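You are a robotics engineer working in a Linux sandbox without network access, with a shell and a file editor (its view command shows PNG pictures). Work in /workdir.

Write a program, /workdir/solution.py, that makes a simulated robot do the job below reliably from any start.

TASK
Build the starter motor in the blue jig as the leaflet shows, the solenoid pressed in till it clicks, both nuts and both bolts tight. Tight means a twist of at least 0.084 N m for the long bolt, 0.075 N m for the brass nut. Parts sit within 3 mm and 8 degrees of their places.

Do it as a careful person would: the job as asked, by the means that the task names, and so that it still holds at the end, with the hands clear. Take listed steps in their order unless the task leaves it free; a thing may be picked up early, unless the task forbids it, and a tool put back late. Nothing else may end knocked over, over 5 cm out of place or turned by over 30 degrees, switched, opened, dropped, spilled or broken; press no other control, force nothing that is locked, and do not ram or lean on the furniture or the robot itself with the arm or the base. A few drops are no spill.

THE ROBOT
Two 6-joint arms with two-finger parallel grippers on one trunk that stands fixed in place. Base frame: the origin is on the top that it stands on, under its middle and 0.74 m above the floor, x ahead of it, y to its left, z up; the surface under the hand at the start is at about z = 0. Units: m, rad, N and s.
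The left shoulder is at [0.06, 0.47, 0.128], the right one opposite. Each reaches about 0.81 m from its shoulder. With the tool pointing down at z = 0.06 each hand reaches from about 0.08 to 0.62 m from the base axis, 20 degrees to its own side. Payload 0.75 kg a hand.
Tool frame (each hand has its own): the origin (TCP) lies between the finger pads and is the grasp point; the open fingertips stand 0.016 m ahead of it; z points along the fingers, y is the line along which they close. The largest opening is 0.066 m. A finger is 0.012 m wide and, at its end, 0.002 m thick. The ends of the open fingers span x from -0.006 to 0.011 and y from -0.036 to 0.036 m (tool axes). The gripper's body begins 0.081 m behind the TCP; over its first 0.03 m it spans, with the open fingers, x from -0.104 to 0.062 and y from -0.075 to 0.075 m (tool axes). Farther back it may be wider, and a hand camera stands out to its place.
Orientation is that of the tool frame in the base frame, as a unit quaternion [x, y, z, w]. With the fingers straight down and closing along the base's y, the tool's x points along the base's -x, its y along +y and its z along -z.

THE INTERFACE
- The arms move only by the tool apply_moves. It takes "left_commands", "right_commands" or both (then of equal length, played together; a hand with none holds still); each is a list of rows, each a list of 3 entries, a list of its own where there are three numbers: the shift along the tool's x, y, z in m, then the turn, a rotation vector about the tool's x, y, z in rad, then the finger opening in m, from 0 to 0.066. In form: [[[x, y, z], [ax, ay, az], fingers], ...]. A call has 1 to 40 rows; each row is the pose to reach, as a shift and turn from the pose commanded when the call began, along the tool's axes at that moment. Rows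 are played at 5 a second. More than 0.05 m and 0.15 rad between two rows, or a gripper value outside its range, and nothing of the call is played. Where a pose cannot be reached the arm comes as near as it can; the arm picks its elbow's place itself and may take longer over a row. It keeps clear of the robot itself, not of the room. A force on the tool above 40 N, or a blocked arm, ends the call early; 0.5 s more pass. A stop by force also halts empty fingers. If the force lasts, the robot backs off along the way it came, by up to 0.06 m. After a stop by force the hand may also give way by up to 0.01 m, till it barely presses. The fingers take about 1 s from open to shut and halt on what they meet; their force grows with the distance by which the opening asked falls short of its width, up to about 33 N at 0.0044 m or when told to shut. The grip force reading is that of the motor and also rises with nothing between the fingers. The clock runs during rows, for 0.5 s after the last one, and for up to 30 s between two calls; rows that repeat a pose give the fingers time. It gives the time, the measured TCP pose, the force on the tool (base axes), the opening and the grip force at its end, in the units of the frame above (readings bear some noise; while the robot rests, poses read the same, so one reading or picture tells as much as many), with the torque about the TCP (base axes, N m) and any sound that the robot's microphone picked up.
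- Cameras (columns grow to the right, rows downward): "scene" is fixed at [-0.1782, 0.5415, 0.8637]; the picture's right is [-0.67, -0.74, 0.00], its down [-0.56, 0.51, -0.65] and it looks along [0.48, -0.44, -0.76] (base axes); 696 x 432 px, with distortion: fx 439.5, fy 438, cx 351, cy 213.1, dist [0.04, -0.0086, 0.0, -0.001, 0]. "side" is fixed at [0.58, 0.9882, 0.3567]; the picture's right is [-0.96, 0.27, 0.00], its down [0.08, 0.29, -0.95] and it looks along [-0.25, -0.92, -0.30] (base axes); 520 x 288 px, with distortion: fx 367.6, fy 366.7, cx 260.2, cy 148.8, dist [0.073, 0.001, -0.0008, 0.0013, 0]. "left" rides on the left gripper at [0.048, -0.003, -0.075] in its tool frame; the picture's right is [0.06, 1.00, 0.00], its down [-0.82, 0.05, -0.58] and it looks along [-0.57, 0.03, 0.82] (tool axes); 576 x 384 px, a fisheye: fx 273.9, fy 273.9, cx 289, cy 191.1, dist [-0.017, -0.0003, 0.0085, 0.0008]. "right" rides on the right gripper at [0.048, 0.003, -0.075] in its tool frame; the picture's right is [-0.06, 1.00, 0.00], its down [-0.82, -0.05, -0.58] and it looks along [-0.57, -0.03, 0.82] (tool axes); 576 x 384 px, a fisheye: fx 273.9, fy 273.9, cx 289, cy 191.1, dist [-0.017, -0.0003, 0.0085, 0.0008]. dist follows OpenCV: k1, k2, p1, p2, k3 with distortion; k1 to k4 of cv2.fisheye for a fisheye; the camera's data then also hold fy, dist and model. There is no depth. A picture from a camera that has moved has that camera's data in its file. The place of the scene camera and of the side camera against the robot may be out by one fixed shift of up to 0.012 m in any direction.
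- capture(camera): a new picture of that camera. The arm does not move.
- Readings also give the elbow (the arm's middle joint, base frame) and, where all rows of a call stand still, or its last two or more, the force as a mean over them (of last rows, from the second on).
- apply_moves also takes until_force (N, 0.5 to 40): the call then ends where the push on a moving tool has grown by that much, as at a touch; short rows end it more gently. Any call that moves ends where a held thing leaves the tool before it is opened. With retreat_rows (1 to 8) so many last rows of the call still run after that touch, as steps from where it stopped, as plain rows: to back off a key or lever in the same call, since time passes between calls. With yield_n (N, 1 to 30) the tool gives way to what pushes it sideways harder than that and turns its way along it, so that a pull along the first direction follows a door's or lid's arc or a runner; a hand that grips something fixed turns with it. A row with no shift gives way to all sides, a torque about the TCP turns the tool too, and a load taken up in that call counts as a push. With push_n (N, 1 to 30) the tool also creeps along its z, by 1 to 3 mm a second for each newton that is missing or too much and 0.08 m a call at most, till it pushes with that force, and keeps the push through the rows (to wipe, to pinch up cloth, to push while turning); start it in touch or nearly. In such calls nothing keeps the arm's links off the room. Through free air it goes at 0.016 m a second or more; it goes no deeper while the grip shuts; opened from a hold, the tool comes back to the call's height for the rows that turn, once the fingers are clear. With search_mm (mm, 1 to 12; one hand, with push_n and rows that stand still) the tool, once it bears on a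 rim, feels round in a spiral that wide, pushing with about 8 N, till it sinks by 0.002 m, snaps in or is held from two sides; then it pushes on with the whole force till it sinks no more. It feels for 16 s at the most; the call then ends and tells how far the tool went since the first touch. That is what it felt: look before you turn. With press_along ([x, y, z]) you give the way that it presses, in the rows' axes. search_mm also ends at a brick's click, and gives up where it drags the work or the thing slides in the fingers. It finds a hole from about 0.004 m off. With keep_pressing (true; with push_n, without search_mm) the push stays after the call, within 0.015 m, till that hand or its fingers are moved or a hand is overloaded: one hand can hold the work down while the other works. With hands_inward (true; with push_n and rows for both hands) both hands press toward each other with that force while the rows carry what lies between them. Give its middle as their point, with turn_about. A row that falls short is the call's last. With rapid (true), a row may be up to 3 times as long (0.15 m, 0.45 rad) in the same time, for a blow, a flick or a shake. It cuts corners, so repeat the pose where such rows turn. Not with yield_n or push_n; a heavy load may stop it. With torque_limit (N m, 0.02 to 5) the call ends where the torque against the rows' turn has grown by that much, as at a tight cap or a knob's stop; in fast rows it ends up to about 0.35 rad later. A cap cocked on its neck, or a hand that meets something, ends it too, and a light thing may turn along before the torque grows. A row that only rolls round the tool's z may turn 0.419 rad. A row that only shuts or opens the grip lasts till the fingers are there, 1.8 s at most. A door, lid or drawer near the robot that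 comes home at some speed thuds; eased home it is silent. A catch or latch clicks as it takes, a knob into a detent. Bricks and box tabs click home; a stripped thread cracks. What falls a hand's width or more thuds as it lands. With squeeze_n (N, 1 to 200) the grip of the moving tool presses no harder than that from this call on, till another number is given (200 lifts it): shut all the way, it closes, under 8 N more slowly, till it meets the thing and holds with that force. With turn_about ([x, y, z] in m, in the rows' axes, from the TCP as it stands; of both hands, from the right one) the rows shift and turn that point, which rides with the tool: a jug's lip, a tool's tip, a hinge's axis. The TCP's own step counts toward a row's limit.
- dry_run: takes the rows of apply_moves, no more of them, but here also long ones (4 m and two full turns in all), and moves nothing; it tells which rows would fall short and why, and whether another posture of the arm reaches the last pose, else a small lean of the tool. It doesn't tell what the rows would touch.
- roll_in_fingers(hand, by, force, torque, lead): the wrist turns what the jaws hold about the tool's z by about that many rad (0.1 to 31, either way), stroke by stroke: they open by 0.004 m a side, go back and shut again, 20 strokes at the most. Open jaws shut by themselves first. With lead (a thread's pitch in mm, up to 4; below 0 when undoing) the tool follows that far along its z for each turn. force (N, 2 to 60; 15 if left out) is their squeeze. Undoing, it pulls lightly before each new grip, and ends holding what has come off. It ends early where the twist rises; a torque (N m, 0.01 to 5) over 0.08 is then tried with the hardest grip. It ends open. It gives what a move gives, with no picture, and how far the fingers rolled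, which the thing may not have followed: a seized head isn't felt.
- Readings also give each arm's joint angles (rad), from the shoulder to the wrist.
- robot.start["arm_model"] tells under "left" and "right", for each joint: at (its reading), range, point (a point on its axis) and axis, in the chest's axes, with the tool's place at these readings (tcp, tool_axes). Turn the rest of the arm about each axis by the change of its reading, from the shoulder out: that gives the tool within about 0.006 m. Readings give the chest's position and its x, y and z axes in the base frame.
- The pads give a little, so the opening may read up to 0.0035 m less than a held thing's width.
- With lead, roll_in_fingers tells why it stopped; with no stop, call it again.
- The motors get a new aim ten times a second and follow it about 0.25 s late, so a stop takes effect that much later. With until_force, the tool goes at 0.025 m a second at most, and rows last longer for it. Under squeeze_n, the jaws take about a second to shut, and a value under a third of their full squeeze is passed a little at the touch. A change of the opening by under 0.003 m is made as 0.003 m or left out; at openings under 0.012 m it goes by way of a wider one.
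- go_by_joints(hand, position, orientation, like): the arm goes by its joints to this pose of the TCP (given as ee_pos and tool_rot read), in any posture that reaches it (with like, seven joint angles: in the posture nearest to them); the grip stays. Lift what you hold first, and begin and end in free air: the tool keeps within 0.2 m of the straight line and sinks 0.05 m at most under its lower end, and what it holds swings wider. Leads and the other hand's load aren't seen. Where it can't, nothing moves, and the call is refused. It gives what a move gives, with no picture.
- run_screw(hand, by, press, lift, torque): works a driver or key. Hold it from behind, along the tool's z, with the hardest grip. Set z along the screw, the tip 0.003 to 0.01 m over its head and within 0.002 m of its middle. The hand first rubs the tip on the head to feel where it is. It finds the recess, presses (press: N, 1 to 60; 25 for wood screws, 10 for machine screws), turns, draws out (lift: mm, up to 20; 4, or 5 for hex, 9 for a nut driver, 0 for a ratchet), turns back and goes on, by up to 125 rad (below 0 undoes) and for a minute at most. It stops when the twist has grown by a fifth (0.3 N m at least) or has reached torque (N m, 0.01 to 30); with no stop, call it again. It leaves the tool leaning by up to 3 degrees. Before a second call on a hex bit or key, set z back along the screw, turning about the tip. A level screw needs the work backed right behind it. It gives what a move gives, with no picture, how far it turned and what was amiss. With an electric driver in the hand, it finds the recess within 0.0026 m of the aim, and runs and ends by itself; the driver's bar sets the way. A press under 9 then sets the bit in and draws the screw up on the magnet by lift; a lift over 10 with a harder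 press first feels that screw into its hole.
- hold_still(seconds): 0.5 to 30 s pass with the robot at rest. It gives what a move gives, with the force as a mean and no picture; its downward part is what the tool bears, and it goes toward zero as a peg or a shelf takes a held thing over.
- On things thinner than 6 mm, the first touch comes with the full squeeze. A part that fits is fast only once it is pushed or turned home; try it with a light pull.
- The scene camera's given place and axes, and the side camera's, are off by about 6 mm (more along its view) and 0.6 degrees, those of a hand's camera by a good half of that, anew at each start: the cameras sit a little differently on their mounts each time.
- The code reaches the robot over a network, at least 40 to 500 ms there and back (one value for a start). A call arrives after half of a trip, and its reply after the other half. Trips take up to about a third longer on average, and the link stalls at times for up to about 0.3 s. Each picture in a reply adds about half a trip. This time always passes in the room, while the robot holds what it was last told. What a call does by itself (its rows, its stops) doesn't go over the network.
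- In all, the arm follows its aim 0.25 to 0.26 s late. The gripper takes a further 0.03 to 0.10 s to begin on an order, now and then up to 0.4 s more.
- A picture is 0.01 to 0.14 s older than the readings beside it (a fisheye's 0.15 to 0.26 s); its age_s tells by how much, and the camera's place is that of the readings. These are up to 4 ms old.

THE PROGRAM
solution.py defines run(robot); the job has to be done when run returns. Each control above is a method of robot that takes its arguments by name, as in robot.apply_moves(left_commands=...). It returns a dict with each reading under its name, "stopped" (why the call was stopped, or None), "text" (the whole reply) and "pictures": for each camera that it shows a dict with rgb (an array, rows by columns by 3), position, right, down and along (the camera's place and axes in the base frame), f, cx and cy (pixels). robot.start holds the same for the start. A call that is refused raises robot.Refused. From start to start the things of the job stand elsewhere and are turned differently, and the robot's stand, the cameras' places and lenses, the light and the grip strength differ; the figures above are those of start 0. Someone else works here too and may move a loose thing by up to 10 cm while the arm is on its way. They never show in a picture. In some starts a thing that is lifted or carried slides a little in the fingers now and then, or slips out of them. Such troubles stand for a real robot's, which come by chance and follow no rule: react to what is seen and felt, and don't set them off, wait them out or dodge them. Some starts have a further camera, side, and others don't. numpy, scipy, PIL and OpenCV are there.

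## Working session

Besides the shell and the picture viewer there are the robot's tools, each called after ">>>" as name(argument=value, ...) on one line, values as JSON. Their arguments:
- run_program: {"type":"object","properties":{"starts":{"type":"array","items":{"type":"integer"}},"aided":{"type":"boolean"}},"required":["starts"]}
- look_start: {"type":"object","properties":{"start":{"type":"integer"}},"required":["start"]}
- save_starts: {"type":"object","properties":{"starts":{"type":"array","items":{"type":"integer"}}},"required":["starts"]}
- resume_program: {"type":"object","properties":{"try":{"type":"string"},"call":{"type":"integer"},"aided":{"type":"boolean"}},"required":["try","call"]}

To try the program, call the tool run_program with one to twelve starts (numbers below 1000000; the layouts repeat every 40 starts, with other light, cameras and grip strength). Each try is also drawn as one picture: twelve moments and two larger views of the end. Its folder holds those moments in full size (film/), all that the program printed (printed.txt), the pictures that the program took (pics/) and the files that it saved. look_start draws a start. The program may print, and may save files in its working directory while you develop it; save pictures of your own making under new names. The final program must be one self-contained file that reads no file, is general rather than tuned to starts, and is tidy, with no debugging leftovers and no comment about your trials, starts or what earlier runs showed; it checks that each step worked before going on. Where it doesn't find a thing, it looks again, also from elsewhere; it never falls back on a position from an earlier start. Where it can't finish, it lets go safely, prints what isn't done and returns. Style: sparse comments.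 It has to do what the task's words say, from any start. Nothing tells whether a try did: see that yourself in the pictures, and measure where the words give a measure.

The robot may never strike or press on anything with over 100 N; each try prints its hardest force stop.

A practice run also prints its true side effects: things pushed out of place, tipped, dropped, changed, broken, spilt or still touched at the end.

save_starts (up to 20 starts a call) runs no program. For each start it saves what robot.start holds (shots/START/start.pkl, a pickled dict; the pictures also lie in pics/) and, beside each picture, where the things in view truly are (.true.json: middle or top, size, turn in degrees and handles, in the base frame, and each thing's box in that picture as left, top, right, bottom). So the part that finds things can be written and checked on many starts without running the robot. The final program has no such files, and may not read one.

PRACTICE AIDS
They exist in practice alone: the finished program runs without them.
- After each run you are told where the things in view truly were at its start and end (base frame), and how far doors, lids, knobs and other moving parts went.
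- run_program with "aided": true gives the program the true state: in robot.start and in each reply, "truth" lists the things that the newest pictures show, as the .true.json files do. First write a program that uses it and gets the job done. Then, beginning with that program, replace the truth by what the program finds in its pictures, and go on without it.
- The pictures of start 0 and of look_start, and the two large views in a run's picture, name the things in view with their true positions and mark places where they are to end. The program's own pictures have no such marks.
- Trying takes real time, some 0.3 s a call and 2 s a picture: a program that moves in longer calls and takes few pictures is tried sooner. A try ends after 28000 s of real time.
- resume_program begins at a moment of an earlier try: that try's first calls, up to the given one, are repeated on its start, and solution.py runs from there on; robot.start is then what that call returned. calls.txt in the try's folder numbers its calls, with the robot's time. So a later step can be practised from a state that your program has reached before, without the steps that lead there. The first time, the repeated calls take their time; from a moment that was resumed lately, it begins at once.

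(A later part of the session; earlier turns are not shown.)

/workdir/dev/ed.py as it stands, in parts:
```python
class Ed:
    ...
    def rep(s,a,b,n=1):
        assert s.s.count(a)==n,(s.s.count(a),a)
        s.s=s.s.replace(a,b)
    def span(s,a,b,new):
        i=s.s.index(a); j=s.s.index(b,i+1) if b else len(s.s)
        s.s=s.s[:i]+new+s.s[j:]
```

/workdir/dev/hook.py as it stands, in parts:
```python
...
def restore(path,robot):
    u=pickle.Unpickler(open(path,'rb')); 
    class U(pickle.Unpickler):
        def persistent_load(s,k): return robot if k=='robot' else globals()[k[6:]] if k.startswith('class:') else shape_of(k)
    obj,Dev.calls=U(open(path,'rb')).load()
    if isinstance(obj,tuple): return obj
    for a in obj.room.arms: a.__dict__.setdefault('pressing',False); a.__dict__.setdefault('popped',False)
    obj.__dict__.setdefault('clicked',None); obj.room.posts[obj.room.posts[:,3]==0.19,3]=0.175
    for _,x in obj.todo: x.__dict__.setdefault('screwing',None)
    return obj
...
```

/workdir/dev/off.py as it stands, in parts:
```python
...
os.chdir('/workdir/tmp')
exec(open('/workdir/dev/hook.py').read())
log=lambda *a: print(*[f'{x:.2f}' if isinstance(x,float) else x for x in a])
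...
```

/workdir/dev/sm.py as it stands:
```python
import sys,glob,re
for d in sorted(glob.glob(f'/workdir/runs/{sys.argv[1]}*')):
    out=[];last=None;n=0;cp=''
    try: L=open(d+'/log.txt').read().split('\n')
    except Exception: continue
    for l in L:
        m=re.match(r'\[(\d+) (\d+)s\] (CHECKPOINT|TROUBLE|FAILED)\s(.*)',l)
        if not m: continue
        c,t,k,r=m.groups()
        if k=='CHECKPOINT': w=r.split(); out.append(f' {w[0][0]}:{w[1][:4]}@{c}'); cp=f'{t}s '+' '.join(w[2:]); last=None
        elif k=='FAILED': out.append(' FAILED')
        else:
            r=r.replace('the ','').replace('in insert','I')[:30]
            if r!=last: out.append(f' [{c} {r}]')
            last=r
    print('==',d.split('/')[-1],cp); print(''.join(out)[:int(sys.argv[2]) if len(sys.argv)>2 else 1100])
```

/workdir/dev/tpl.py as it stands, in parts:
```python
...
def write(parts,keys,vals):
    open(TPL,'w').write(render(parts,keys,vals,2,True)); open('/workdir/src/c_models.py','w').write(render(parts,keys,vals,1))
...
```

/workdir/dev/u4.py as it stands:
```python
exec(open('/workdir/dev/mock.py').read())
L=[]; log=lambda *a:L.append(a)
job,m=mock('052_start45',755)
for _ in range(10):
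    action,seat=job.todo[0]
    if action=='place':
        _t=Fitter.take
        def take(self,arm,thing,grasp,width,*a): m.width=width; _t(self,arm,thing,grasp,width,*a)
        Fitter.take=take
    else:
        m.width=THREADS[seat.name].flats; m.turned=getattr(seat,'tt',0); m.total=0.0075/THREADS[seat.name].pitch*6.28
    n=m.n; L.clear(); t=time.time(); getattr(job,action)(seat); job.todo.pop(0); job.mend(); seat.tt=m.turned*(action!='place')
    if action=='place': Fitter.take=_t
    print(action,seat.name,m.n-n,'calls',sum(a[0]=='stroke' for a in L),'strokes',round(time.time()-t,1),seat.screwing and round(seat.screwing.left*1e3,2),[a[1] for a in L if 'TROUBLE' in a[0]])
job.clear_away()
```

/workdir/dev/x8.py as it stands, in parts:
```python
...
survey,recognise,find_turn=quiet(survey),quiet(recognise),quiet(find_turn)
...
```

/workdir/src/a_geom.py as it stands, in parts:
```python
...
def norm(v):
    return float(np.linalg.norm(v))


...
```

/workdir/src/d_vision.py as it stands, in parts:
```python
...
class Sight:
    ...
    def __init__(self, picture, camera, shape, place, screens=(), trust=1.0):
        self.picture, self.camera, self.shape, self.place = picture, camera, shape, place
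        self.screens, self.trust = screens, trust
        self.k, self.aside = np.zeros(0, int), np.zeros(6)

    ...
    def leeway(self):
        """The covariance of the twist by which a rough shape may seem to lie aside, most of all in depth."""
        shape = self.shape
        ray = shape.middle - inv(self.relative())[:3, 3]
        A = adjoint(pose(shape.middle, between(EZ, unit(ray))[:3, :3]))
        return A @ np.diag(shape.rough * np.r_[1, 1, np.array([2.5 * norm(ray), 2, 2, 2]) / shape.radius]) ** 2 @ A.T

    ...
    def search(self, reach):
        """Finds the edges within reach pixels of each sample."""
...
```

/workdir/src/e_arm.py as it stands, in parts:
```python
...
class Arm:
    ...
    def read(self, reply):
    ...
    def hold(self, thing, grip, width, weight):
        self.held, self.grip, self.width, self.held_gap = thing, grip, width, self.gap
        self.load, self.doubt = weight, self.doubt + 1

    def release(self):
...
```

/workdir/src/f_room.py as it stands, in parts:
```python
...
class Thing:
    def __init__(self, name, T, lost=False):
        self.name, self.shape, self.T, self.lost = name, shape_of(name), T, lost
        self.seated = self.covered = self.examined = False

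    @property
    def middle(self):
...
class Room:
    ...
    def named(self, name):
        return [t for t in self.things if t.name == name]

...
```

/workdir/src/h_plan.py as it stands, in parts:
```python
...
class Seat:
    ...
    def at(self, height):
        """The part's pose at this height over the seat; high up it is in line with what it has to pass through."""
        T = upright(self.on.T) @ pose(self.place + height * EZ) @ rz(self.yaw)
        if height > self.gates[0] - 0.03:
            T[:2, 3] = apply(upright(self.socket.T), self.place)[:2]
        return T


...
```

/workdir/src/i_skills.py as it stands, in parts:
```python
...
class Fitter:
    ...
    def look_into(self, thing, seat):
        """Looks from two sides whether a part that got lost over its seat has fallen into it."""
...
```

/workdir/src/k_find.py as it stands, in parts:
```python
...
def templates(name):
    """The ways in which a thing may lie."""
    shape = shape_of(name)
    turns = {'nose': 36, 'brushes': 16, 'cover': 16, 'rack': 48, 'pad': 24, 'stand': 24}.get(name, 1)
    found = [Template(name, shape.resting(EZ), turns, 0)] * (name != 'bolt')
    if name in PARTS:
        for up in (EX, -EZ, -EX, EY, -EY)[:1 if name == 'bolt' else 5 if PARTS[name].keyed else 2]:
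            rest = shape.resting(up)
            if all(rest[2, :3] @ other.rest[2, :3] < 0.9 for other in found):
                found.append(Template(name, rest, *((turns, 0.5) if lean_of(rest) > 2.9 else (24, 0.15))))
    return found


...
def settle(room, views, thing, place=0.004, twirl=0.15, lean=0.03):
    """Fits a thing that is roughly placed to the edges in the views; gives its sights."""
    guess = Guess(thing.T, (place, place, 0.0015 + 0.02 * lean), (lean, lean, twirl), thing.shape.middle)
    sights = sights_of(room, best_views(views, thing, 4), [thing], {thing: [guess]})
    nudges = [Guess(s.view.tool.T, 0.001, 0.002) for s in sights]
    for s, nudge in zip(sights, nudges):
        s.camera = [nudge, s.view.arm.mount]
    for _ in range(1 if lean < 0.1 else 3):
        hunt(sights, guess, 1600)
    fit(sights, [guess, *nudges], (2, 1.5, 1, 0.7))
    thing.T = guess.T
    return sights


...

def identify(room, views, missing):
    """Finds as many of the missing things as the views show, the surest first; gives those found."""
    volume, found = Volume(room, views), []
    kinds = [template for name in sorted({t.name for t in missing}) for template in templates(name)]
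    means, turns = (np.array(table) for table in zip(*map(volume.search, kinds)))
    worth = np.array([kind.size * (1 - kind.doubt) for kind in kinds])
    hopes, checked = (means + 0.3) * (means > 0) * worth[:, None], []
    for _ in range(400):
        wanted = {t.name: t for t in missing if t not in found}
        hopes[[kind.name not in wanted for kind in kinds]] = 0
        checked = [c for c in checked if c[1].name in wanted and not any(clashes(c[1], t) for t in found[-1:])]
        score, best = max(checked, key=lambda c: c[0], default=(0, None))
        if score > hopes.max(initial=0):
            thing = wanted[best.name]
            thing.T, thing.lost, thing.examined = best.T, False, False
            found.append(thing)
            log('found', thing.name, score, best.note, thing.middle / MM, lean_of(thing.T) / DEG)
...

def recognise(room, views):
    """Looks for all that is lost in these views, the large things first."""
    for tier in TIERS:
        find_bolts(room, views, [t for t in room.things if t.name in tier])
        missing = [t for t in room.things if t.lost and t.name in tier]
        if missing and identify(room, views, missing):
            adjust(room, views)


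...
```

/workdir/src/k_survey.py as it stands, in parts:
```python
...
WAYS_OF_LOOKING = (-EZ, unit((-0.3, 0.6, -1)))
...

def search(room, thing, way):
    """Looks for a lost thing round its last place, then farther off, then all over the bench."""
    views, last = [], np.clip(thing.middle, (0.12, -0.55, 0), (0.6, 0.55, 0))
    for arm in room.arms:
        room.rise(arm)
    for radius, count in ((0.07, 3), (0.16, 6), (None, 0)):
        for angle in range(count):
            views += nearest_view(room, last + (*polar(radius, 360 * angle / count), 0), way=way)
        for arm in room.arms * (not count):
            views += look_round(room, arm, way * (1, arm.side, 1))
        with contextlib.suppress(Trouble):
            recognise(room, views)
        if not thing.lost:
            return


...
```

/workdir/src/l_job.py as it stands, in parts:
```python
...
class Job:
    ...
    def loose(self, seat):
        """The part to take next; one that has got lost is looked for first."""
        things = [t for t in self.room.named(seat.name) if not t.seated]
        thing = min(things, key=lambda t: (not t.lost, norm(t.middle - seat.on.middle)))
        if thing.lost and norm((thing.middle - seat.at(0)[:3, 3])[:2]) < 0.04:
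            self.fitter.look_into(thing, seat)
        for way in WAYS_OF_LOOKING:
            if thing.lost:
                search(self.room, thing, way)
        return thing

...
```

View /workdir/tmp/a.png

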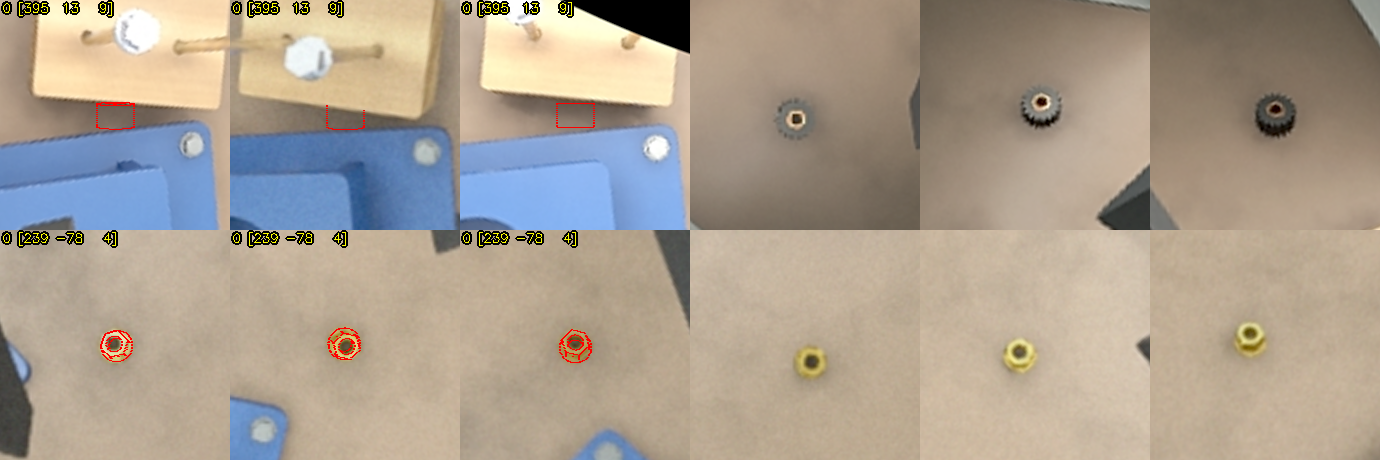

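```bash
cd /workdir; python3 - <<'E'
exec(open('/workdir/dev/ed.py').read())
with Ed('d_vision.py') as e:
    e.rep("self.k, self.aside = np.zeros(0, int), np.zeros(6)","self.k, self.rough, self.aside = np.zeros(0, int), shape.rough, np.zeros(6)")
    e.rep("np.diag(shape.rough * ","np.diag(self.rough * ")
with Ed('k_find.py') as e:
    e.rep("        s.camera = [nudge, s.view.arm.mount]","        s.camera, s.rough = [nudge, s.view.arm.mount], 0.0")
    e.rep("def identify(room, views, missing):","def identify(room, views, missing, shunned):")
    e.rep('''    for _ in range(400):
''','''    for spot in shunned:
        hopes[:, np.linalg.norm((volume.sites - spot)[:, :2], axis=1) < 0.02] = 0
    for _ in range(400):
''')
    e.rep("def recognise(room, views):","def recognise(room, views, shunned=()):")
    e.rep("identify(room, views, missing):\n","identify(room, views, missing, shunned):\n")
    e.rep("(24, 0.15))))","(24, 0.3 if shape.rough else 0.15))))")
with Ed('k_survey.py') as e:
    e.rep('''def search(room, thing, way):
    """Looks for a lost thing round its last place, then farther off, then all over the bench."""''','''def search(room, thing, way, shunned):
    """Looks for a lost thing round its last place, then farther off, then all over the bench, but not at shunned spots."""''')
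    e.rep('''            recognise(room, views)
        if not thing.lost''','''            recognise(room, views, shunned)
        if not thing.lost''')
with Ed('f_room.py') as e:
    e.rep("        self.seated = self.covered = self.examined = False\n","        self.seated = self.covered = self.examined = False\n        self.tries = 0\n")
with Ed('e_arm.py') as e:
    e.rep("        self.load, self.doubt = weight, self.doubt + 1\n","        self.load, self.doubt, thing.tries = weight, self.doubt + 1, 0\n")
with Ed('l_job.py') as e:
    e.span('        """The part to take next;',"        return thing",'''        """The part to take next; it is looked for if it has got lost, and elsewhere if it can't be taken where it seems to be."""
        things = [t for t in self.room.named(seat.name) if not t.seated]
        thing = min(things, key=lambda t: (not t.lost, norm(t.middle - seat.on.middle)))
        thing.tries += 1
        shunned = [thing.middle] * (thing.tries == 5)
        thing.lost |= bool(shunned)
        if thing.lost and norm((thing.middle - seat.at(0)[:3, 3])[:2]) < 0.04:
            self.fitter.look_into(thing, seat)
        for way, spots in zip(WAYS_OF_LOOKING, (shunned, [])):
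            if thing.lost:
                search(self.room, thing, way, spots)
''')
s=open('/workdir/dev/hook.py').read()
s=s.replace("    for _,x in obj.todo:","    for t in obj.room.things: t.__dict__.setdefault('tries',0)\n    for _,x in obj.todo:")
open('/workdir/dev/hook.py','w').write(s)
E
(timeout 500 python3 dev/t8.py 0 > tmp/t8.txt 2>&1 &) ; timeout 500 python3 dev/u4.py 2>&1 | tail -3; sleep 15; cut -c1-330 tmp/t8.txt; dev/go.sh - 0 'MAXTIME=2900; MAXTROUBLE=25' x8.py
```

```text
snug bolt 70 calls 9 strokes 2.1 1.79 []
tighten bolt 220 calls 30 strokes 4.3 -0.5 []
tighten bolt 40 calls 4 strokes 1.7 -0.5 []
0 49 248 lost [] wrong [('barrel', 7, 0, 0), ('solenoid', 7, 91, 92), ('cover', 8, 0, 0), ('nut', 7, 0, 0), ('nut', 178, 0, 0)] med 5.0 347
    nos 7/2.7 rac 7/2.4 pad 8/2.6 sta 7/2.4 cov 6/2.3 bea 7/2.5 rin 6/2.4 sol 6/2.0 bru 6/1.7 bar 7/1.5 arm 7/1.3 pin 7/1.4 car 5/1.6 bolt 0.71 bolt 0.57 pla 7/1.3 pla 8/1.3 plu 6/1.2 nut 6/1.3 pla 7/0.8 nut 5/1.2
```

>>> run_program(starts=[81,84,86,87,91,103,120,122], aided=true)

```text
start 81: the program ran to its end; ended at 1596 s after 896 calls; force stops 1, the hardest at 41 N; side effects: st planet on the floor; picture: runs/053_start81/film.png
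truly, at the start (base frame, m): nose casting middle [0.224, 0.198, 0.035], turned -16.0 degrees; pinion clutch middle [0.563, 0.348, 0.038], turned -175.0 degrees; ring gear middle [0.341, 0.41, 0.013], turned 167.0 degrees; planet carrier middle [0.503, 0.419, 0.038], turned -2.0 degrees; planet gear middle [0.264, 0.341, 0.006], turned 58.0 degrees; planet gear middle [0.225, 0.083, 0.006], turned -7.0 degrees; planet gear middle [0.41, 0.048, 0.006], turned 162.0 degrees; bearing plate middle [0.225, -0.02, 0.005], turned 12.0 degrees; armature middle [0.207, 0.392, 0.06], turned 21.0 degrees; magnet barrel middle [0.492, -0.426, 0.045], turned 29.0 degrees; solenoid plunger middle [0.159, -0.37, 0.022], turned 151.0 degrees; brush plate middle [0.26, -0.173, 0.015], turned -113.0 degrees; brush cover middle [0.343, -0.46, 0.02], turned 132.0 degrees; new solenoid middle [0.121, -0.167, 0.026], turned -112.0 degrees; long bolt middle [0.456, -0.217, 0.071], turned -91.0 degrees; long bolt middle [0.456, -0.261, 0.071], turned -91.0 degrees
truly, at the end (base frame, m): nose casting middle [0.286, -0.173, 0.054], turned 27.0 degrees; pinion clutch middle [0.279, -0.21, 0.024], turned -168.0 degrees; ring gear middle [0.282, -0.261, 0.03], turned -173.0 degrees; planet carrier middle [0.28, -0.238, 0.028], turned 2.0 degrees; planet gear middle [0.264, 0.341, 0.006], turned 58.0 degrees; planet gear middle [0.225, 0.083, 0.006], turned -7.0 degrees; bearing plate middle [0.225, -0.02, 0.005], turned 12.0 degrees; armature middle [0.207, 0.392, 0.06], turned 21.0 degrees; magnet barrel middle [0.492, -0.426, 0.045], turned 29.0 degrees; solenoid plunger middle [0.159, -0.37, 0.022], turned 151.0 degrees; brush plate middle [0.24, -0.186, 0.011], turned -105.0 degrees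; brush cover middle [0.343, -0.46, 0.02], turned 132.0 degrees; new solenoid middle [0.121, -0.167, 0.026], turned -112.0 degrees; long bolt middle [0.458, -0.219, 0.071], turned -100.0 degrees; long bolt middle [0.456, -0.262, 0.071], turned -91.0 degrees; brass nut middle [0.433, -0.065, 0.005], turned 78.0 degrees
FAILED place planet at 674 the planet couldn't be put in its place: the fingers missed the planet
FAILED place planet at 849 the planet couldn't be put in its place: the planet isn't where it was
stopped  1584 18

start 84: the program ran to its end; ended at 2930 s after 1773 calls; force stops 1, the hardest at 40 N; side effects: none; picture: runs/053_start84/film.png
truly, at the start (base frame, m): nose casting middle [0.315, 0.303, 0.035], turned -87.0 degrees; pinion clutch middle [0.465, 0.075, 0.038], turned -90.0 degrees; ring gear middle [0.462, 0.547, 0.013], turned 89.0 degrees; planet carrier middle [0.673, 0.354, 0.038], turned -105.0 degrees; planet gear middle [0.408, 0.415, 0.006], turned -162.0 degrees; planet gear middle [0.212, 0.226, 0.006], turned 40.0 degrees; planet gear middle [0.26, 0.186, 0.006], turned 24.0 degrees; bearing plate middle [0.331, 0.558, 0.005], turned 31.0 degrees; armature middle [0.299, 0.438, 0.06], turned -108.0 degrees; magnet barrel middle [0.132, -0.271, 0.045], turned 86.0 degrees; solenoid plunger middle [0.311, -0.229, 0.022], turned -59.0 degrees; brush plate middle [0.208, 0.124, 0.012], turned -29.0 degrees; brush cover middle [0.269, -0.363, 0.02], turned -56.0 degrees; new solenoid middle [0.515, -0.307, 0.026], turned -108.0 degrees; long bolt middle [0.488, -0.107, 0.071], turned -103.0 degrees; long bolt middle [0.479, -0.15, 0.071], turned -103.0 degrees
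truly, at the end (base frame, m): nose casting middle [0.323, 0.055, 0.079], turned -90.0 degrees; pinion clutch middle [0.324, 0.07, 0.058], turned -90.0 degrees; ring gear middle [0.325, 0.07, 0.111], turned 93.0 degrees; planet carrier middle [0.325, 0.07, 0.08], turned -121.0 degrees; planet gear middle [0.338, 0.062, 0.113], turned 98.0 degrees; planet gear middle [0.325, 0.085, 0.113], turned 14.0 degrees; planet gear middle [0.312, 0.063, 0.113], turned -31.0 degrees; bearing plate middle [0.325, 0.07, 0.125], turned 29.0 degrees; armature middle [0.325, 0.07, 0.167], turned -106.0 degrees; magnet barrel middle [0.325, 0.071, 0.155], turned 83.0 degrees; solenoid plunger middle [0.324, 0.007, 0.106], turned -55.0 degrees; brush plate middle [0.324, 0.049, 0.198], turned -91.0 degrees; brush cover middle [0.325, 0.07, 0.219], turned -90.0 degrees; new solenoid middle [0.325, 0.006, 0.153], turned -90.0 degrees; long bolt middle [0.366, 0.07, 0.167], turned 63.0 degrees; long bolt middle [0.282, 0.07, 0.167], turned -109.0 degrees
stopped  2923 1

start 86: the program ran to its end; ended at 2121 s after 1387 calls; force stops 0; side effects: none; picture: runs/053_start86/film.png
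truly, at the start (base frame, m): nose casting middle [0.343, 0.386, 0.035], turned 98.0 degrees; pinion clutch middle [0.63, 0.351, 0.038], turned -75.0 degrees; ring gear middle [0.198, 0.341, 0.013], turned -131.0 degrees; planet carrier middle [0.363, 0.539, 0.038], turned -67.0 degrees; planet gear middle [0.571, 0.363, 0.006], turned -140.0 degrees; planet gear middle [0.418, 0.208, 0.006], turned -105.0 degrees; planet gear middle [0.438, 0.134, 0.006], turned -9.0 degrees; bearing plate middle [0.165, 0.218, 0.005], turned 31.0 degrees; armature middle [0.266, 0.201, 0.06], turned 69.0 degrees; magnet barrel middle [0.131, -0.322, 0.045], turned 16.0 degrees; solenoid plunger middle [0.23, -0.277, 0.022], turned -43.0 degrees; brush plate middle [0.21, 0.034, 0.009], turned -66.0 degrees; brush cover middle [0.351, -0.272, 0.02], turned -32.0 degrees; new solenoid middle [0.409, -0.437, 0.026], turned -2.0 degrees; long bolt middle [0.423, 0.006, 0.071], turned -91.0 degrees; long bolt middle [0.423, -0.038, 0.071], turned -91.0 degrees
truly, at the end (base frame, m): nose casting middle [0.323, 0.056, 0.079], turned -90.0 degrees; pinion clutch middle [0.325, 0.071, 0.058], turned -90.0 degrees; ring gear middle [0.325, 0.071, 0.111], turned -133.0 degrees; planet carrier middle [0.325, 0.07, 0.08], turned -85.0 degrees; planet gear middle [0.34, 0.072, 0.113], turned -131.0 degrees; planet gear middle [0.316, 0.083, 0.113], turned -118.0 degrees; planet gear middle [0.319, 0.056, 0.113], turned -67.0 degrees; bearing plate middle [0.325, 0.07, 0.125], turned 31.0 degrees; armature middle [0.325, 0.07, 0.167], turned 76.0 degrees; magnet barrel middle [0.325, 0.071, 0.155], turned 100.0 degrees; brush plate middle [0.325, 0.05, 0.198], turned -91.0 degrees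; brush cover middle [0.325, 0.071, 0.219], turned -90.0 degrees; new solenoid middle [0.325, 0.007, 0.153], turned -91.0 degrees; long bolt middle [0.367, 0.07, 0.167], turned -98.0 degrees; long bolt middle [0.283, 0.071, 0.167], turned -95.0 degrees; brass nut middle [0.309, 0.005, 0.188], turned 55.0 degrees
built 2116

start 87: the program ran to its end; ended at 2442 s after 1417 calls; force stops 1, the hardest at 42 N; side effects: none; picture: runs/053_start87/film.png
truly, at the start (base frame, m): nose casting middle [0.192, 0.167, 0.035], turned -164.0 degrees; pinion clutch middle [0.384, 0.343, 0.038], turned -175.0 degrees; ring gear middle [0.102, 0.287, 0.013], turned -89.0 degrees; planet carrier middle [0.604, 0.22, 0.038], turned 145.0 degrees; planet gear middle [0.301, 0.246, 0.006], turned 41.0 degrees; planet gear middle [0.408, 0.135, 0.006], turned 26.0 degrees; planet gear middle [0.447, 0.075, 0.006], turned -112.0 degrees; bearing plate middle [0.159, -0.004, 0.005], turned 178.0 degrees; armature middle [0.37, 0.175, 0.022], turned -4.0 degrees; magnet barrel middle [0.488, -0.427, 0.045], turned -116.0 degrees; solenoid plunger middle [0.218, -0.454, 0.022], turned 121.0 degrees; brush plate middle [0.455, -0.041, 0.009], turned 111.0 degrees; brush cover middle [0.125, -0.27, 0.02], turned 176.0 degrees; new solenoid middle [0.281, -0.243, 0.026], turned 87.0 degrees; long bolt middle [0.489, -0.157, 0.071], turned -99.0 degrees; long bolt middle [0.483, -0.2, 0.071], turned -99.0 degrees
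truly, at the end (base frame, m): nose casting middle [0.323, -0.045, 0.079], turned -90.0 degrees; pinion clutch middle [0.325, -0.03, 0.058], turned 124.0 degrees; ring gear middle [0.325, -0.03, 0.111], turned -103.0 degrees; planet carrier middle [0.325, -0.031, 0.08], turned 159.0 degrees; planet gear middle [0.34, -0.029, 0.113], turned 54.0 degrees; planet gear middle [0.315, -0.019, 0.113], turned -66.0 degrees; bearing plate middle [0.325, -0.03, 0.125], turned 161.0 degrees; armature middle [0.325, -0.031, 0.167], turned -31.0 degrees; magnet barrel middle [0.325, -0.031, 0.155], turned -119.0 degrees; solenoid plunger middle [0.325, -0.095, 0.106], turned 117.0 degrees; brush plate middle [0.325, -0.051, 0.198], turned -90.0 degrees; brush cover middle [0.325, -0.03, 0.219], turned -89.0 degrees; new solenoid middle [0.325, -0.094, 0.153], turned -89.0 degrees; long bolt middle [0.367, -0.03, 0.167], turned -148.0 degrees; long bolt middle [0.283, -0.031, 0.167], turned -106.0 degrees; brass nut middle [0.341, -0.096, 0.19], turned -43.0 degrees
built 2429

start 91: the program ran to its end; ended at 2366 s after 1432 calls; force stops 2, the hardest at 40 N; side effects: none; picture: runs/053_start91/film.png
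truly, at the start (base frame, m): nose casting middle [0.315, 0.097, 0.035], turned -81.0 degrees; pinion clutch middle [0.071, 0.139, 0.02], turned -138.0 degrees; ring gear middle [0.007, 0.256, 0.013], turned -164.0 degrees; planet carrier middle [0.552, 0.288, 0.038], turned -32.0 degrees; planet gear middle [0.188, -0.005, 0.006], turned 49.0 degrees; planet gear middle [0.488, 0.219, 0.006], turned -71.0 degrees; planet gear middle [0.131, -0.158, 0.006], turned -156.0 degrees; bearing plate middle [0.109, 0.057, 0.005], turned 90.0 degrees; armature middle [0.263, 0.357, 0.06], turned -173.0 degrees; magnet barrel middle [0.388, -0.629, 0.045], turned -75.0 degrees; solenoid plunger middle [0.573, -0.432, 0.022], turned -140.0 degrees; brush plate middle [0.1, -0.14, 0.009], turned -120.0 degrees; brush cover middle [0.257, -0.386, 0.02], turned 123.0 degrees; new solenoid middle [0.416, -0.05, 0.026], turned -18.0 degrees; long bolt middle [0.426, -0.153, 0.071], turned -121.0 degrees; long bolt middle [0.404, -0.191, 0.071], turned -121.0 degrees
truly, at the end (base frame, m): nose casting middle [0.274, -0.094, 0.079], turned -89.0 degrees; pinion clutch middle [0.276, -0.079, 0.058], turned -120.0 degrees; ring gear middle [0.275, -0.079, 0.111], turned -148.0 degrees; planet carrier middle [0.276, -0.079, 0.08], turned -66.0 degrees; planet gear middle [0.274, -0.094, 0.113], turned -23.0 degrees; planet gear middle [0.29, -0.073, 0.113], turned 124.0 degrees; bearing plate middle [0.276, -0.079, 0.125], turned 81.0 degrees; armature middle [0.276, -0.079, 0.167], turned 174.0 degrees; magnet barrel middle [0.275, -0.079, 0.155], turned -45.0 degrees; solenoid plunger middle [0.276, -0.143, 0.106], turned -123.0 degrees; brush plate middle [0.276, -0.1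, 0.198], turned -88.0 degrees; brush cover middle [0.276, -0.079, 0.219], turned -89.0 degrees; new solenoid middle [0.276, -0.143, 0.153], turned -91.0 degrees; long bolt middle [0.317, -0.079, 0.167], turned -136.0 degrees; long bolt middle [0.233, -0.08, 0.167], turned 144.0 degrees; brass nut middle [0.26, -0.145, 0.188], turned 138.0 degrees
built 2360

start 103: the program ran to its end; ended at 1754 s after 1186 calls; force stops 2, the hardest at 42 N; side effects: st rest was pushed out of place; picture: runs/053_start103/film.png
truly, at the start (base frame, m): nose casting middle [0.356, 0.33, 0.035], turned -76.0 degrees; pinion clutch middle [0.204, 0.294, 0.038], turned 121.0 degrees; ring gear middle [0.235, 0.508, 0.013], turned 88.0 degrees; planet carrier middle [0.231, 0.422, 0.015], turned -10.0 degrees; planet gear middle [0.09, 0.119, 0.006], turned -78.0 degrees; planet gear middle [0.543, 0.483, 0.006], turned -164.0 degrees; planet gear middle [0.422, 0.536, 0.006], turned -70.0 degrees; bearing plate middle [0.194, 0.117, 0.005], turned -24.0 degrees; armature middle [0.493, 0.176, 0.06], turned -55.0 degrees; magnet barrel middle [0.476, -0.262, 0.045], turned -19.0 degrees; solenoid plunger middle [0.377, -0.389, 0.022], turned 91.0 degrees; brush plate middle [0.161, -0.297, 0.009], turned -125.0 degrees; brush cover middle [0.363, -0.278, 0.02], turned -163.0 degrees; new solenoid middle [0.176, -0.039, 0.026], turned -170.0 degrees; long bolt middle [0.485, -0.053, 0.071], turned -84.0 degrees; long bolt middle [0.491, -0.097, 0.071], turned -84.0 degrees
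truly, at the end (base frame, m): nose casting middle [0.323, 0.055, 0.079], turned -90.0 degrees; pinion clutch middle [0.325, 0.069, 0.058], turned 109.0 degrees; ring gear middle [0.325, 0.069, 0.111], turned 86.0 degrees; planet carrier middle [0.324, 0.069, 0.08], turned -122.0 degrees; planet gear middle [0.325, 0.084, 0.113], turned -163.0 degrees; planet gear middle [0.311, 0.062, 0.113], turned -73.0 degrees; bearing plate middle [0.325, 0.069, 0.125], turned -8.0 degrees; armature middle [0.325, 0.069, 0.167], turned -65.0 degrees; magnet barrel middle [0.325, 0.069, 0.155], turned -59.0 degrees; solenoid plunger middle [0.325, 0.005, 0.106], turned 93.0 degrees; brush plate middle [0.141, -0.322, 0.009], turned -126.0 degrees; brush cover middle [0.363, -0.278, 0.02], turned -163.0 degrees; new solenoid middle [0.19, -0.264, 0.026], turned 55.0 degrees; long bolt middle [0.485, -0.053, 0.071], turned -84.0 degrees; long bolt middle [0.491, -0.097, 0.071], turned -84.0 degrees; brass nut middle [0.38, 0.015, 0.015], turned 110.0 degrees
FAILED click solenoid at 752 the solenoid didn't click
FAILED place brushes at 903 the brushes couldn't be put in its place: it wasn't found
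FAILED place nut at 1131 the nut couldn't be put in its place: no grasp was found for the nut
stopped  1744 8

start 120: the program ran to its end; ended at 2256 s after 1353 calls; force stops 0; side effects: none; picture: runs/053_start120/film.png
truly, at the start (base frame, m): nose casting middle [0.236, 0.27, 0.035], turned -78.0 degrees; pinion clutch middle [0.402, 0.225, 0.038], turned -6.0 degrees; ring gear middle [0.399, 0.526, 0.013], turned 11.0 degrees; planet carrier middle [0.662, 0.43, 0.038], turned -55.0 degrees; planet gear middle [0.599, 0.306, 0.006], turned 108.0 degrees; planet gear middle [0.134, 0.29, 0.006], turned -6.0 degrees; planet gear middle [0.204, 0.434, 0.006], turned 86.0 degrees; bearing plate middle [0.265, 0.527, 0.005], turned -9.0 degrees; armature middle [0.303, 0.45, 0.06], turned -106.0 degrees; magnet barrel middle [0.533, -0.331, 0.045], turned -131.0 degrees; solenoid plunger middle [0.414, -0.249, 0.022], turned 80.0 degrees; brush plate middle [0.202, 0.062, 0.009], turned -123.0 degrees; brush cover middle [0.376, -0.396, 0.02], turned -168.0 degrees; new solenoid middle [0.307, -0.248, 0.026], turned 43.0 degrees; long bolt middle [0.433, 0.034, 0.071], turned -101.0 degrees; long bolt middle [0.426, -0.009, 0.071], turned -101.0 degrees
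truly, at the end (base frame, m): nose casting middle [0.323, 0.056, 0.079], turned -90.0 degrees; pinion clutch middle [0.324, 0.07, 0.058], turned -13.0 degrees; ring gear middle [0.324, 0.071, 0.111], turned 23.0 degrees; planet carrier middle [0.324, 0.07, 0.08], turned 53.0 degrees; planet gear middle [0.312, 0.079, 0.113], turned 68.0 degrees; planet gear middle [0.338, 0.076, 0.113], turned 3.0 degrees; bearing plate middle [0.324, 0.07, 0.125], turned -13.0 degrees; armature middle [0.324, 0.071, 0.167], turned -98.0 degrees; magnet barrel middle [0.324, 0.071, 0.155], turned -101.0 degrees; solenoid plunger middle [0.324, 0.007, 0.106], turned 90.0 degrees; brush plate middle [0.324, 0.05, 0.198], turned -91.0 degrees; brush cover middle [0.324, 0.071, 0.219], turned -90.0 degrees; new solenoid middle [0.324, 0.006, 0.153], turned -89.0 degrees; long bolt middle [0.367, 0.07, 0.167], turned -91.0 degrees; long bolt middle [0.283, 0.071, 0.167], turned -151.0 degrees; brass nut middle [0.308, 0.004, 0.188], turned -90.0 degrees
FAILED click solenoid at 785 the solenoid didn't click
built 2251

start 122: the program ran to its end; ended at 2299 s after 1423 calls; force stops 1, the hardest at 40 N; side effects: none; picture: runs/053_start122/film.png
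truly, at the start (base frame, m): nose casting middle [0.285, 0.271, 0.035], turned -91.0 degrees; pinion clutch middle [0.446, 0.079, 0.038], turned -14.0 degrees; ring gear middle [0.27, 0.513, 0.013], turned 81.0 degrees; planet carrier middle [0.462, 0.152, 0.038], turned 35.0 degrees; planet gear middle [0.124, 0.228, 0.006], turned 164.0 degrees; planet gear middle [0.106, 0.188, 0.006], turned 7.0 degrees; planet gear middle [0.22, 0.136, 0.006], turned 133.0 degrees; bearing plate middle [0.159, 0.001, 0.005], turned 165.0 degrees; armature middle [0.388, 0.303, 0.06], turned 32.0 degrees; magnet barrel middle [0.256, -0.425, 0.045], turned 76.0 degrees; solenoid plunger middle [0.117, -0.254, 0.022], turned 27.0 degrees; brush plate middle [0.187, -0.075, 0.009], turned 13.0 degrees; brush cover middle [0.248, -0.279, 0.02], turned -132.0 degrees; new solenoid middle [0.59, -0.235, 0.026], turned -16.0 degrees; long bolt middle [0.465, -0.04, 0.071], turned -98.0 degrees; long bolt middle [0.46, -0.083, 0.071], turned -98.0 degrees
truly, at the end (base frame, m): nose casting middle [0.323, 0.056, 0.079], turned -90.0 degrees; pinion clutch middle [0.325, 0.071, 0.058], turned 0.0 degrees; ring gear middle [0.324, 0.071, 0.111], turned 86.0 degrees; planet carrier middle [0.325, 0.071, 0.08], turned 17.0 degrees; planet gear middle [0.32, 0.085, 0.113], turned 167.0 degrees; planet gear middle [0.339, 0.067, 0.113], turned 23.0 degrees; planet gear middle [0.314, 0.059, 0.113], turned 119.0 degrees; bearing plate middle [0.324, 0.07, 0.125], turned 164.0 degrees; armature middle [0.324, 0.071, 0.167], turned 30.0 degrees; magnet barrel middle [0.324, 0.07, 0.155], turned 69.0 degrees; solenoid plunger middle [0.324, 0.007, 0.106], turned 27.0 degrees; brush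 plate middle [0.324, 0.05, 0.198], turned -91.0 degrees; brush cover middle [0.325, 0.071, 0.219], turned -90.0 degrees; new solenoid middle [0.325, 0.007, 0.153], turned -90.0 degrees; long bolt middle [0.367, 0.071, 0.167], turned -153.0 degrees; long bolt middle [0.283, 0.071, 0.167], turned -124.0 degrees
built 2294
```

```bash
cd /workdir; python3 dev/sm.py 053 1300; sort -k2 -n -r tmp/mon.txt | head -2; grep -h "reply" runs/053*/log.txt | sed -E 's/^\[[0-9]+ [0-9]+s\] +reply //; s/[0-9.-]+/N/g; s/(left|right)/X/g' | cut -c1-170 | sort | uniq -c | sort -rn | head -14
```

```text
== 053_start103 1648s rss 376 1131 real 1575 wait 1070 cpu 289
 p:nose@146 p:pini@187 p:ring@227 p:carr@263 [275 fingers missed carrier] p:plan@352 p:plan@382 p:plan@417 p:bear@452 p:arma@483 p:barr@518 p:plun@581 p:sole@619 c:sole@690 FAILED p:brus@752 [756 no free way for right arm] FAILED p:nut@903 [964 right arm can't reach along th] [967 nut isn't where it was] [1061 left arm can't reach along tha] [1067 nut isn't where it was] [1095 no grasp was found for nut] FAILED p:nut@1131 [1138 no grasp was found for nut]
== 053_start120 2251s real 2287 wait 1847 cpu 235
 p:nose@91 p:pini@131 p:ring@187 p:carr@218 [238 fingers missed carrier] [241 carrier isn't where it was] [271 I carrier slipped out of finge] [271 carrier slipped out of fingers] p:plan@328 p:plan@369 [374 planet isn't where it was] p:plan@421 p:bear@463 p:arma@498 p:barr@537 p:plun@602 p:sole@642 c:sole@720 FAILED p:brus@785 p:nut@838 t:nut@879 [900 right wrist was stopped] [919 fingers came off nut] p:nut@957 t:nut@993 p:cove@1063 p:bolt@1112 p:bolt@1171 s:bolt@1223 t:bolt@1276 t:bolt@1332 e:1350@1350
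== 053_start122 2294s real 2310 wait 1937 cpu 193
 p:nose@91 p:pini@132 [145 fingers missed pinion] p:ring@194 p:carr@224 p:plan@289 p:plan@325 p:plan@361 p:bear@397 p:arma@429 p:barr@465 p:plun@543 p:sole@582 c:sole@635 p:brus@681 p:nut@729 [732 nut is turned otherwise than i] t:nut@791 [813 right wrist was stopped] [858 fingers came off nut] p:nut@922 t:nut@961 [983 fingers came off nut] p:cove@1054 p:bolt@1114 p:bolt@1183 s:bolt@1249 t:bolt@1301 [1369 left wrist was stopped] t:bolt@1402 e:1420@1420
== 053_start81 1487s rss 359 849 real 1219 wait 836 cpu 214
 p:nose@91 p:pini@166 p:ring@216 p:carr@252 p:plan@307 [356 fingers missed planet] [377 I planet slipped out of finger] [377 planet slipped out of fingers] [403 fingers missed planet] [467 I planet has slid too far in f] [470 I planet slipped out of finger] [470 planet slipped out of fingers] [484 planet isn't where it was] [555 I planet has slid too far in f] [593 I planet slipped out of finger] [593 planet slipped out of fingers] [609 planet isn't where it was] [629 no grasp was found for planet] [663 fingers missed planet] FAILED p:plan@674 [687 planet isn't where it was] [694 no grasp was found for planet] [706 planet isn't where it was] [741 no grasp was found for planet] [767 planet isn't where it was] [830 no grasp was found for planet] [849 planet isn't where it was] FAILED p:plan@849 [860 planet isn't where it was] [871 no grasp was found for planet] [882 planet isn't where it was] [893 no grasp was found for planet]
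== 053_start84 2806s rss 354 1700 real 3167 wait 2759 cpu 243
 p:nose@92 p:pini@135 p:ring@177 p:carr@211 p:plan@260 p:plan@339 p:plan@374 p:bear@407 p:arma@438 p:barr@475 p:plun@559 p:sole@599 c:sole@650 p:brus@669 p:nut@718 [734 I no free way for right arm] t:nut@765 [810 fingers came off nut] [830 right wrist was stopped] [864 fingers came off nut] [880 right wrist was stopped] p:nut@898 t:nut@951 p:cove@1016 p:bolt@1069 p:bolt@1442 s:bolt@1561 t:bolt@1618 [1636 left wrist was stopped] t:bolt@1700 [1712 left wrist was stopped]
== 053_start86 2116s real 2099 wait 1652 cpu 231
 p:nose@93 p:pini@131 p:ring@188 p:carr@225 p:plan@279 p:plan@338 p:plan@373 p:bear@406 p:arma@446 p:barr@489 p:plun@556 p:sole@593 c:sole@645 p:brus@664 p:nut@717 t:nut@754 p:nut@834 t:nut@882 p:cove@950 p:bolt@1003 p:bolt@1074 [1087 bolt slipped out of fingers] [1164 bolt is turned otherwise than ] s:bolt@1222 t:bolt@1290 t:bolt@1366 e:1384@1384
== 053_start87 2429s real 2570 wait 2186 cpu 208
 p:nose@91 p:pini@137 [140 pinion isn't where it was] p:ring@191 p:carr@235 p:plan@289 p:plan@329 p:plan@367 p:bear@401 p:arma@435 p:barr@489 p:plun@551 [554 plunger is turned otherwise th] p:sole@613 c:sole@664 p:brus@792 p:nut@869 t:nut@901 p:nut@968 t:nut@1003 p:cove@1064 p:bolt@1110 p:bolt@1201 s:bolt@1267 t:bolt@1325 t:bolt@1397 e:1413@1413
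== 053_start91 2360s real 2322 wait 1906 cpu 233
 p:nose@91 p:pini@133 p:ring@202 p:carr@238 p:plan@293 p:plan@329 p:plan@367 p:bear@414 p:arma@459 p:barr@503 p:plun@563 p:sole@599 c:sole@656 p:brus@678 p:nut@729 t:nut@765 p:nut@843 t:nut@879 p:cove@942 p:bolt@992 p:bolt@1070 s:bolt@1218 t:bolt@1277 [1342 right wrist was stopped] t:bolt@1412 e:1429@1429
     71 apply_moves stopped in row N (X hand): the torque grew by the amount asked; the commanded pose is now the measured one 
     30 apply_moves stopped in row N (X hand): the held thing X the tool; the commanded pose is now the measured one 
      8 apply_moves stopped in row N (X hand): the force on the tool passed its limit at N N (the readings are from after the stop); the commanded pose is now the measured one 
      7 apply_moves None heard: snap
      4 apply_moves None heard: thud
      2 apply_moves None X hand out of reach, approached as far as the arm can: row N (row N: the arm would meet the robot's body; short by N m and N rad)
      1 apply_moves stopped in row N (X hand): the held thing X the tool; the commanded pose is now the measured one heard: thud
      1 apply_moves None heard: thud, thud, thud, thud
      1 apply_moves None heard: popsort: cannot read: tmp/mon.txt: No such file or directory
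```

```bash
cd /workdir; ls; ls src dev; wc -l src/*; ls runs | tail -20; free -m; nproc
```

```text
dev
pics
runs
shots
solution.py
src
start0
tmp
dev:
b1.py
b2.py
b3.py
build.py
bundle.py
calib.py
core0.py
core1.py
crop.py
db.pkl
e1.py
e2.py
e3.py
e4.py
ed.py
go.sh
hook.py
k1.py
k2.py
kin.pkl
kin0.py
leaf.py
lg.sh
lib.py
mock.py
models.tpl
mon.sh
mounts.pkl
off.py
opt.py
ov.py
p1.py
refit.py
s0.py
show.py
sm.py
state.pkl
sub.py
t1.py
t10.py
t11.py
t12.py
t2.py
t3.py
t4.py
t5.py
t6.py
t7.py
t8.py
t9.py
tpl.py
u1.py
u2.py
u3.py
u4.py
util.py
v1.py
v2.py
wcam.pkl
wcam.py
x1.py
x2.py
x3.py
x4.py
x5.py
x6.py
x7.py
x8.py

src:
a_geom.py
b_solid.py
c_models.py
d_vision.py
e_arm.py
f_room.py
g_look.py
h_plan.py
i_skills.py
j_screws.py
k_find.py
k_survey.py
l_job.py
   109 src/a_geom.py
   208 src/b_solid.py
   163 src/c_models.py
   254 src/d_vision.py
   273 src/e_arm.py
   246 src/f_room.py
   152 src/g_look.py
   255 src/h_plan.py
   311 src/i_skills.py
   161 src/j_screws.py
   300 src/k_find.py
   122 src/k_survey.py
   176 src/l_job.py
  2730 total
051_start34
051_start37
051_start5
051_start7
052_start40
052_start42
052_start45
052_start47
052_start50
052_start51
052_start54
052_start63
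053_start103
053_start120
053_start122
053_start81
053_start84
053_start86
053_start87
053_start91
               total        used        free      shared  buff/cache   available
Mem:            3984         381        3424          13         434        3602
Swap:              0           0           0
2
```

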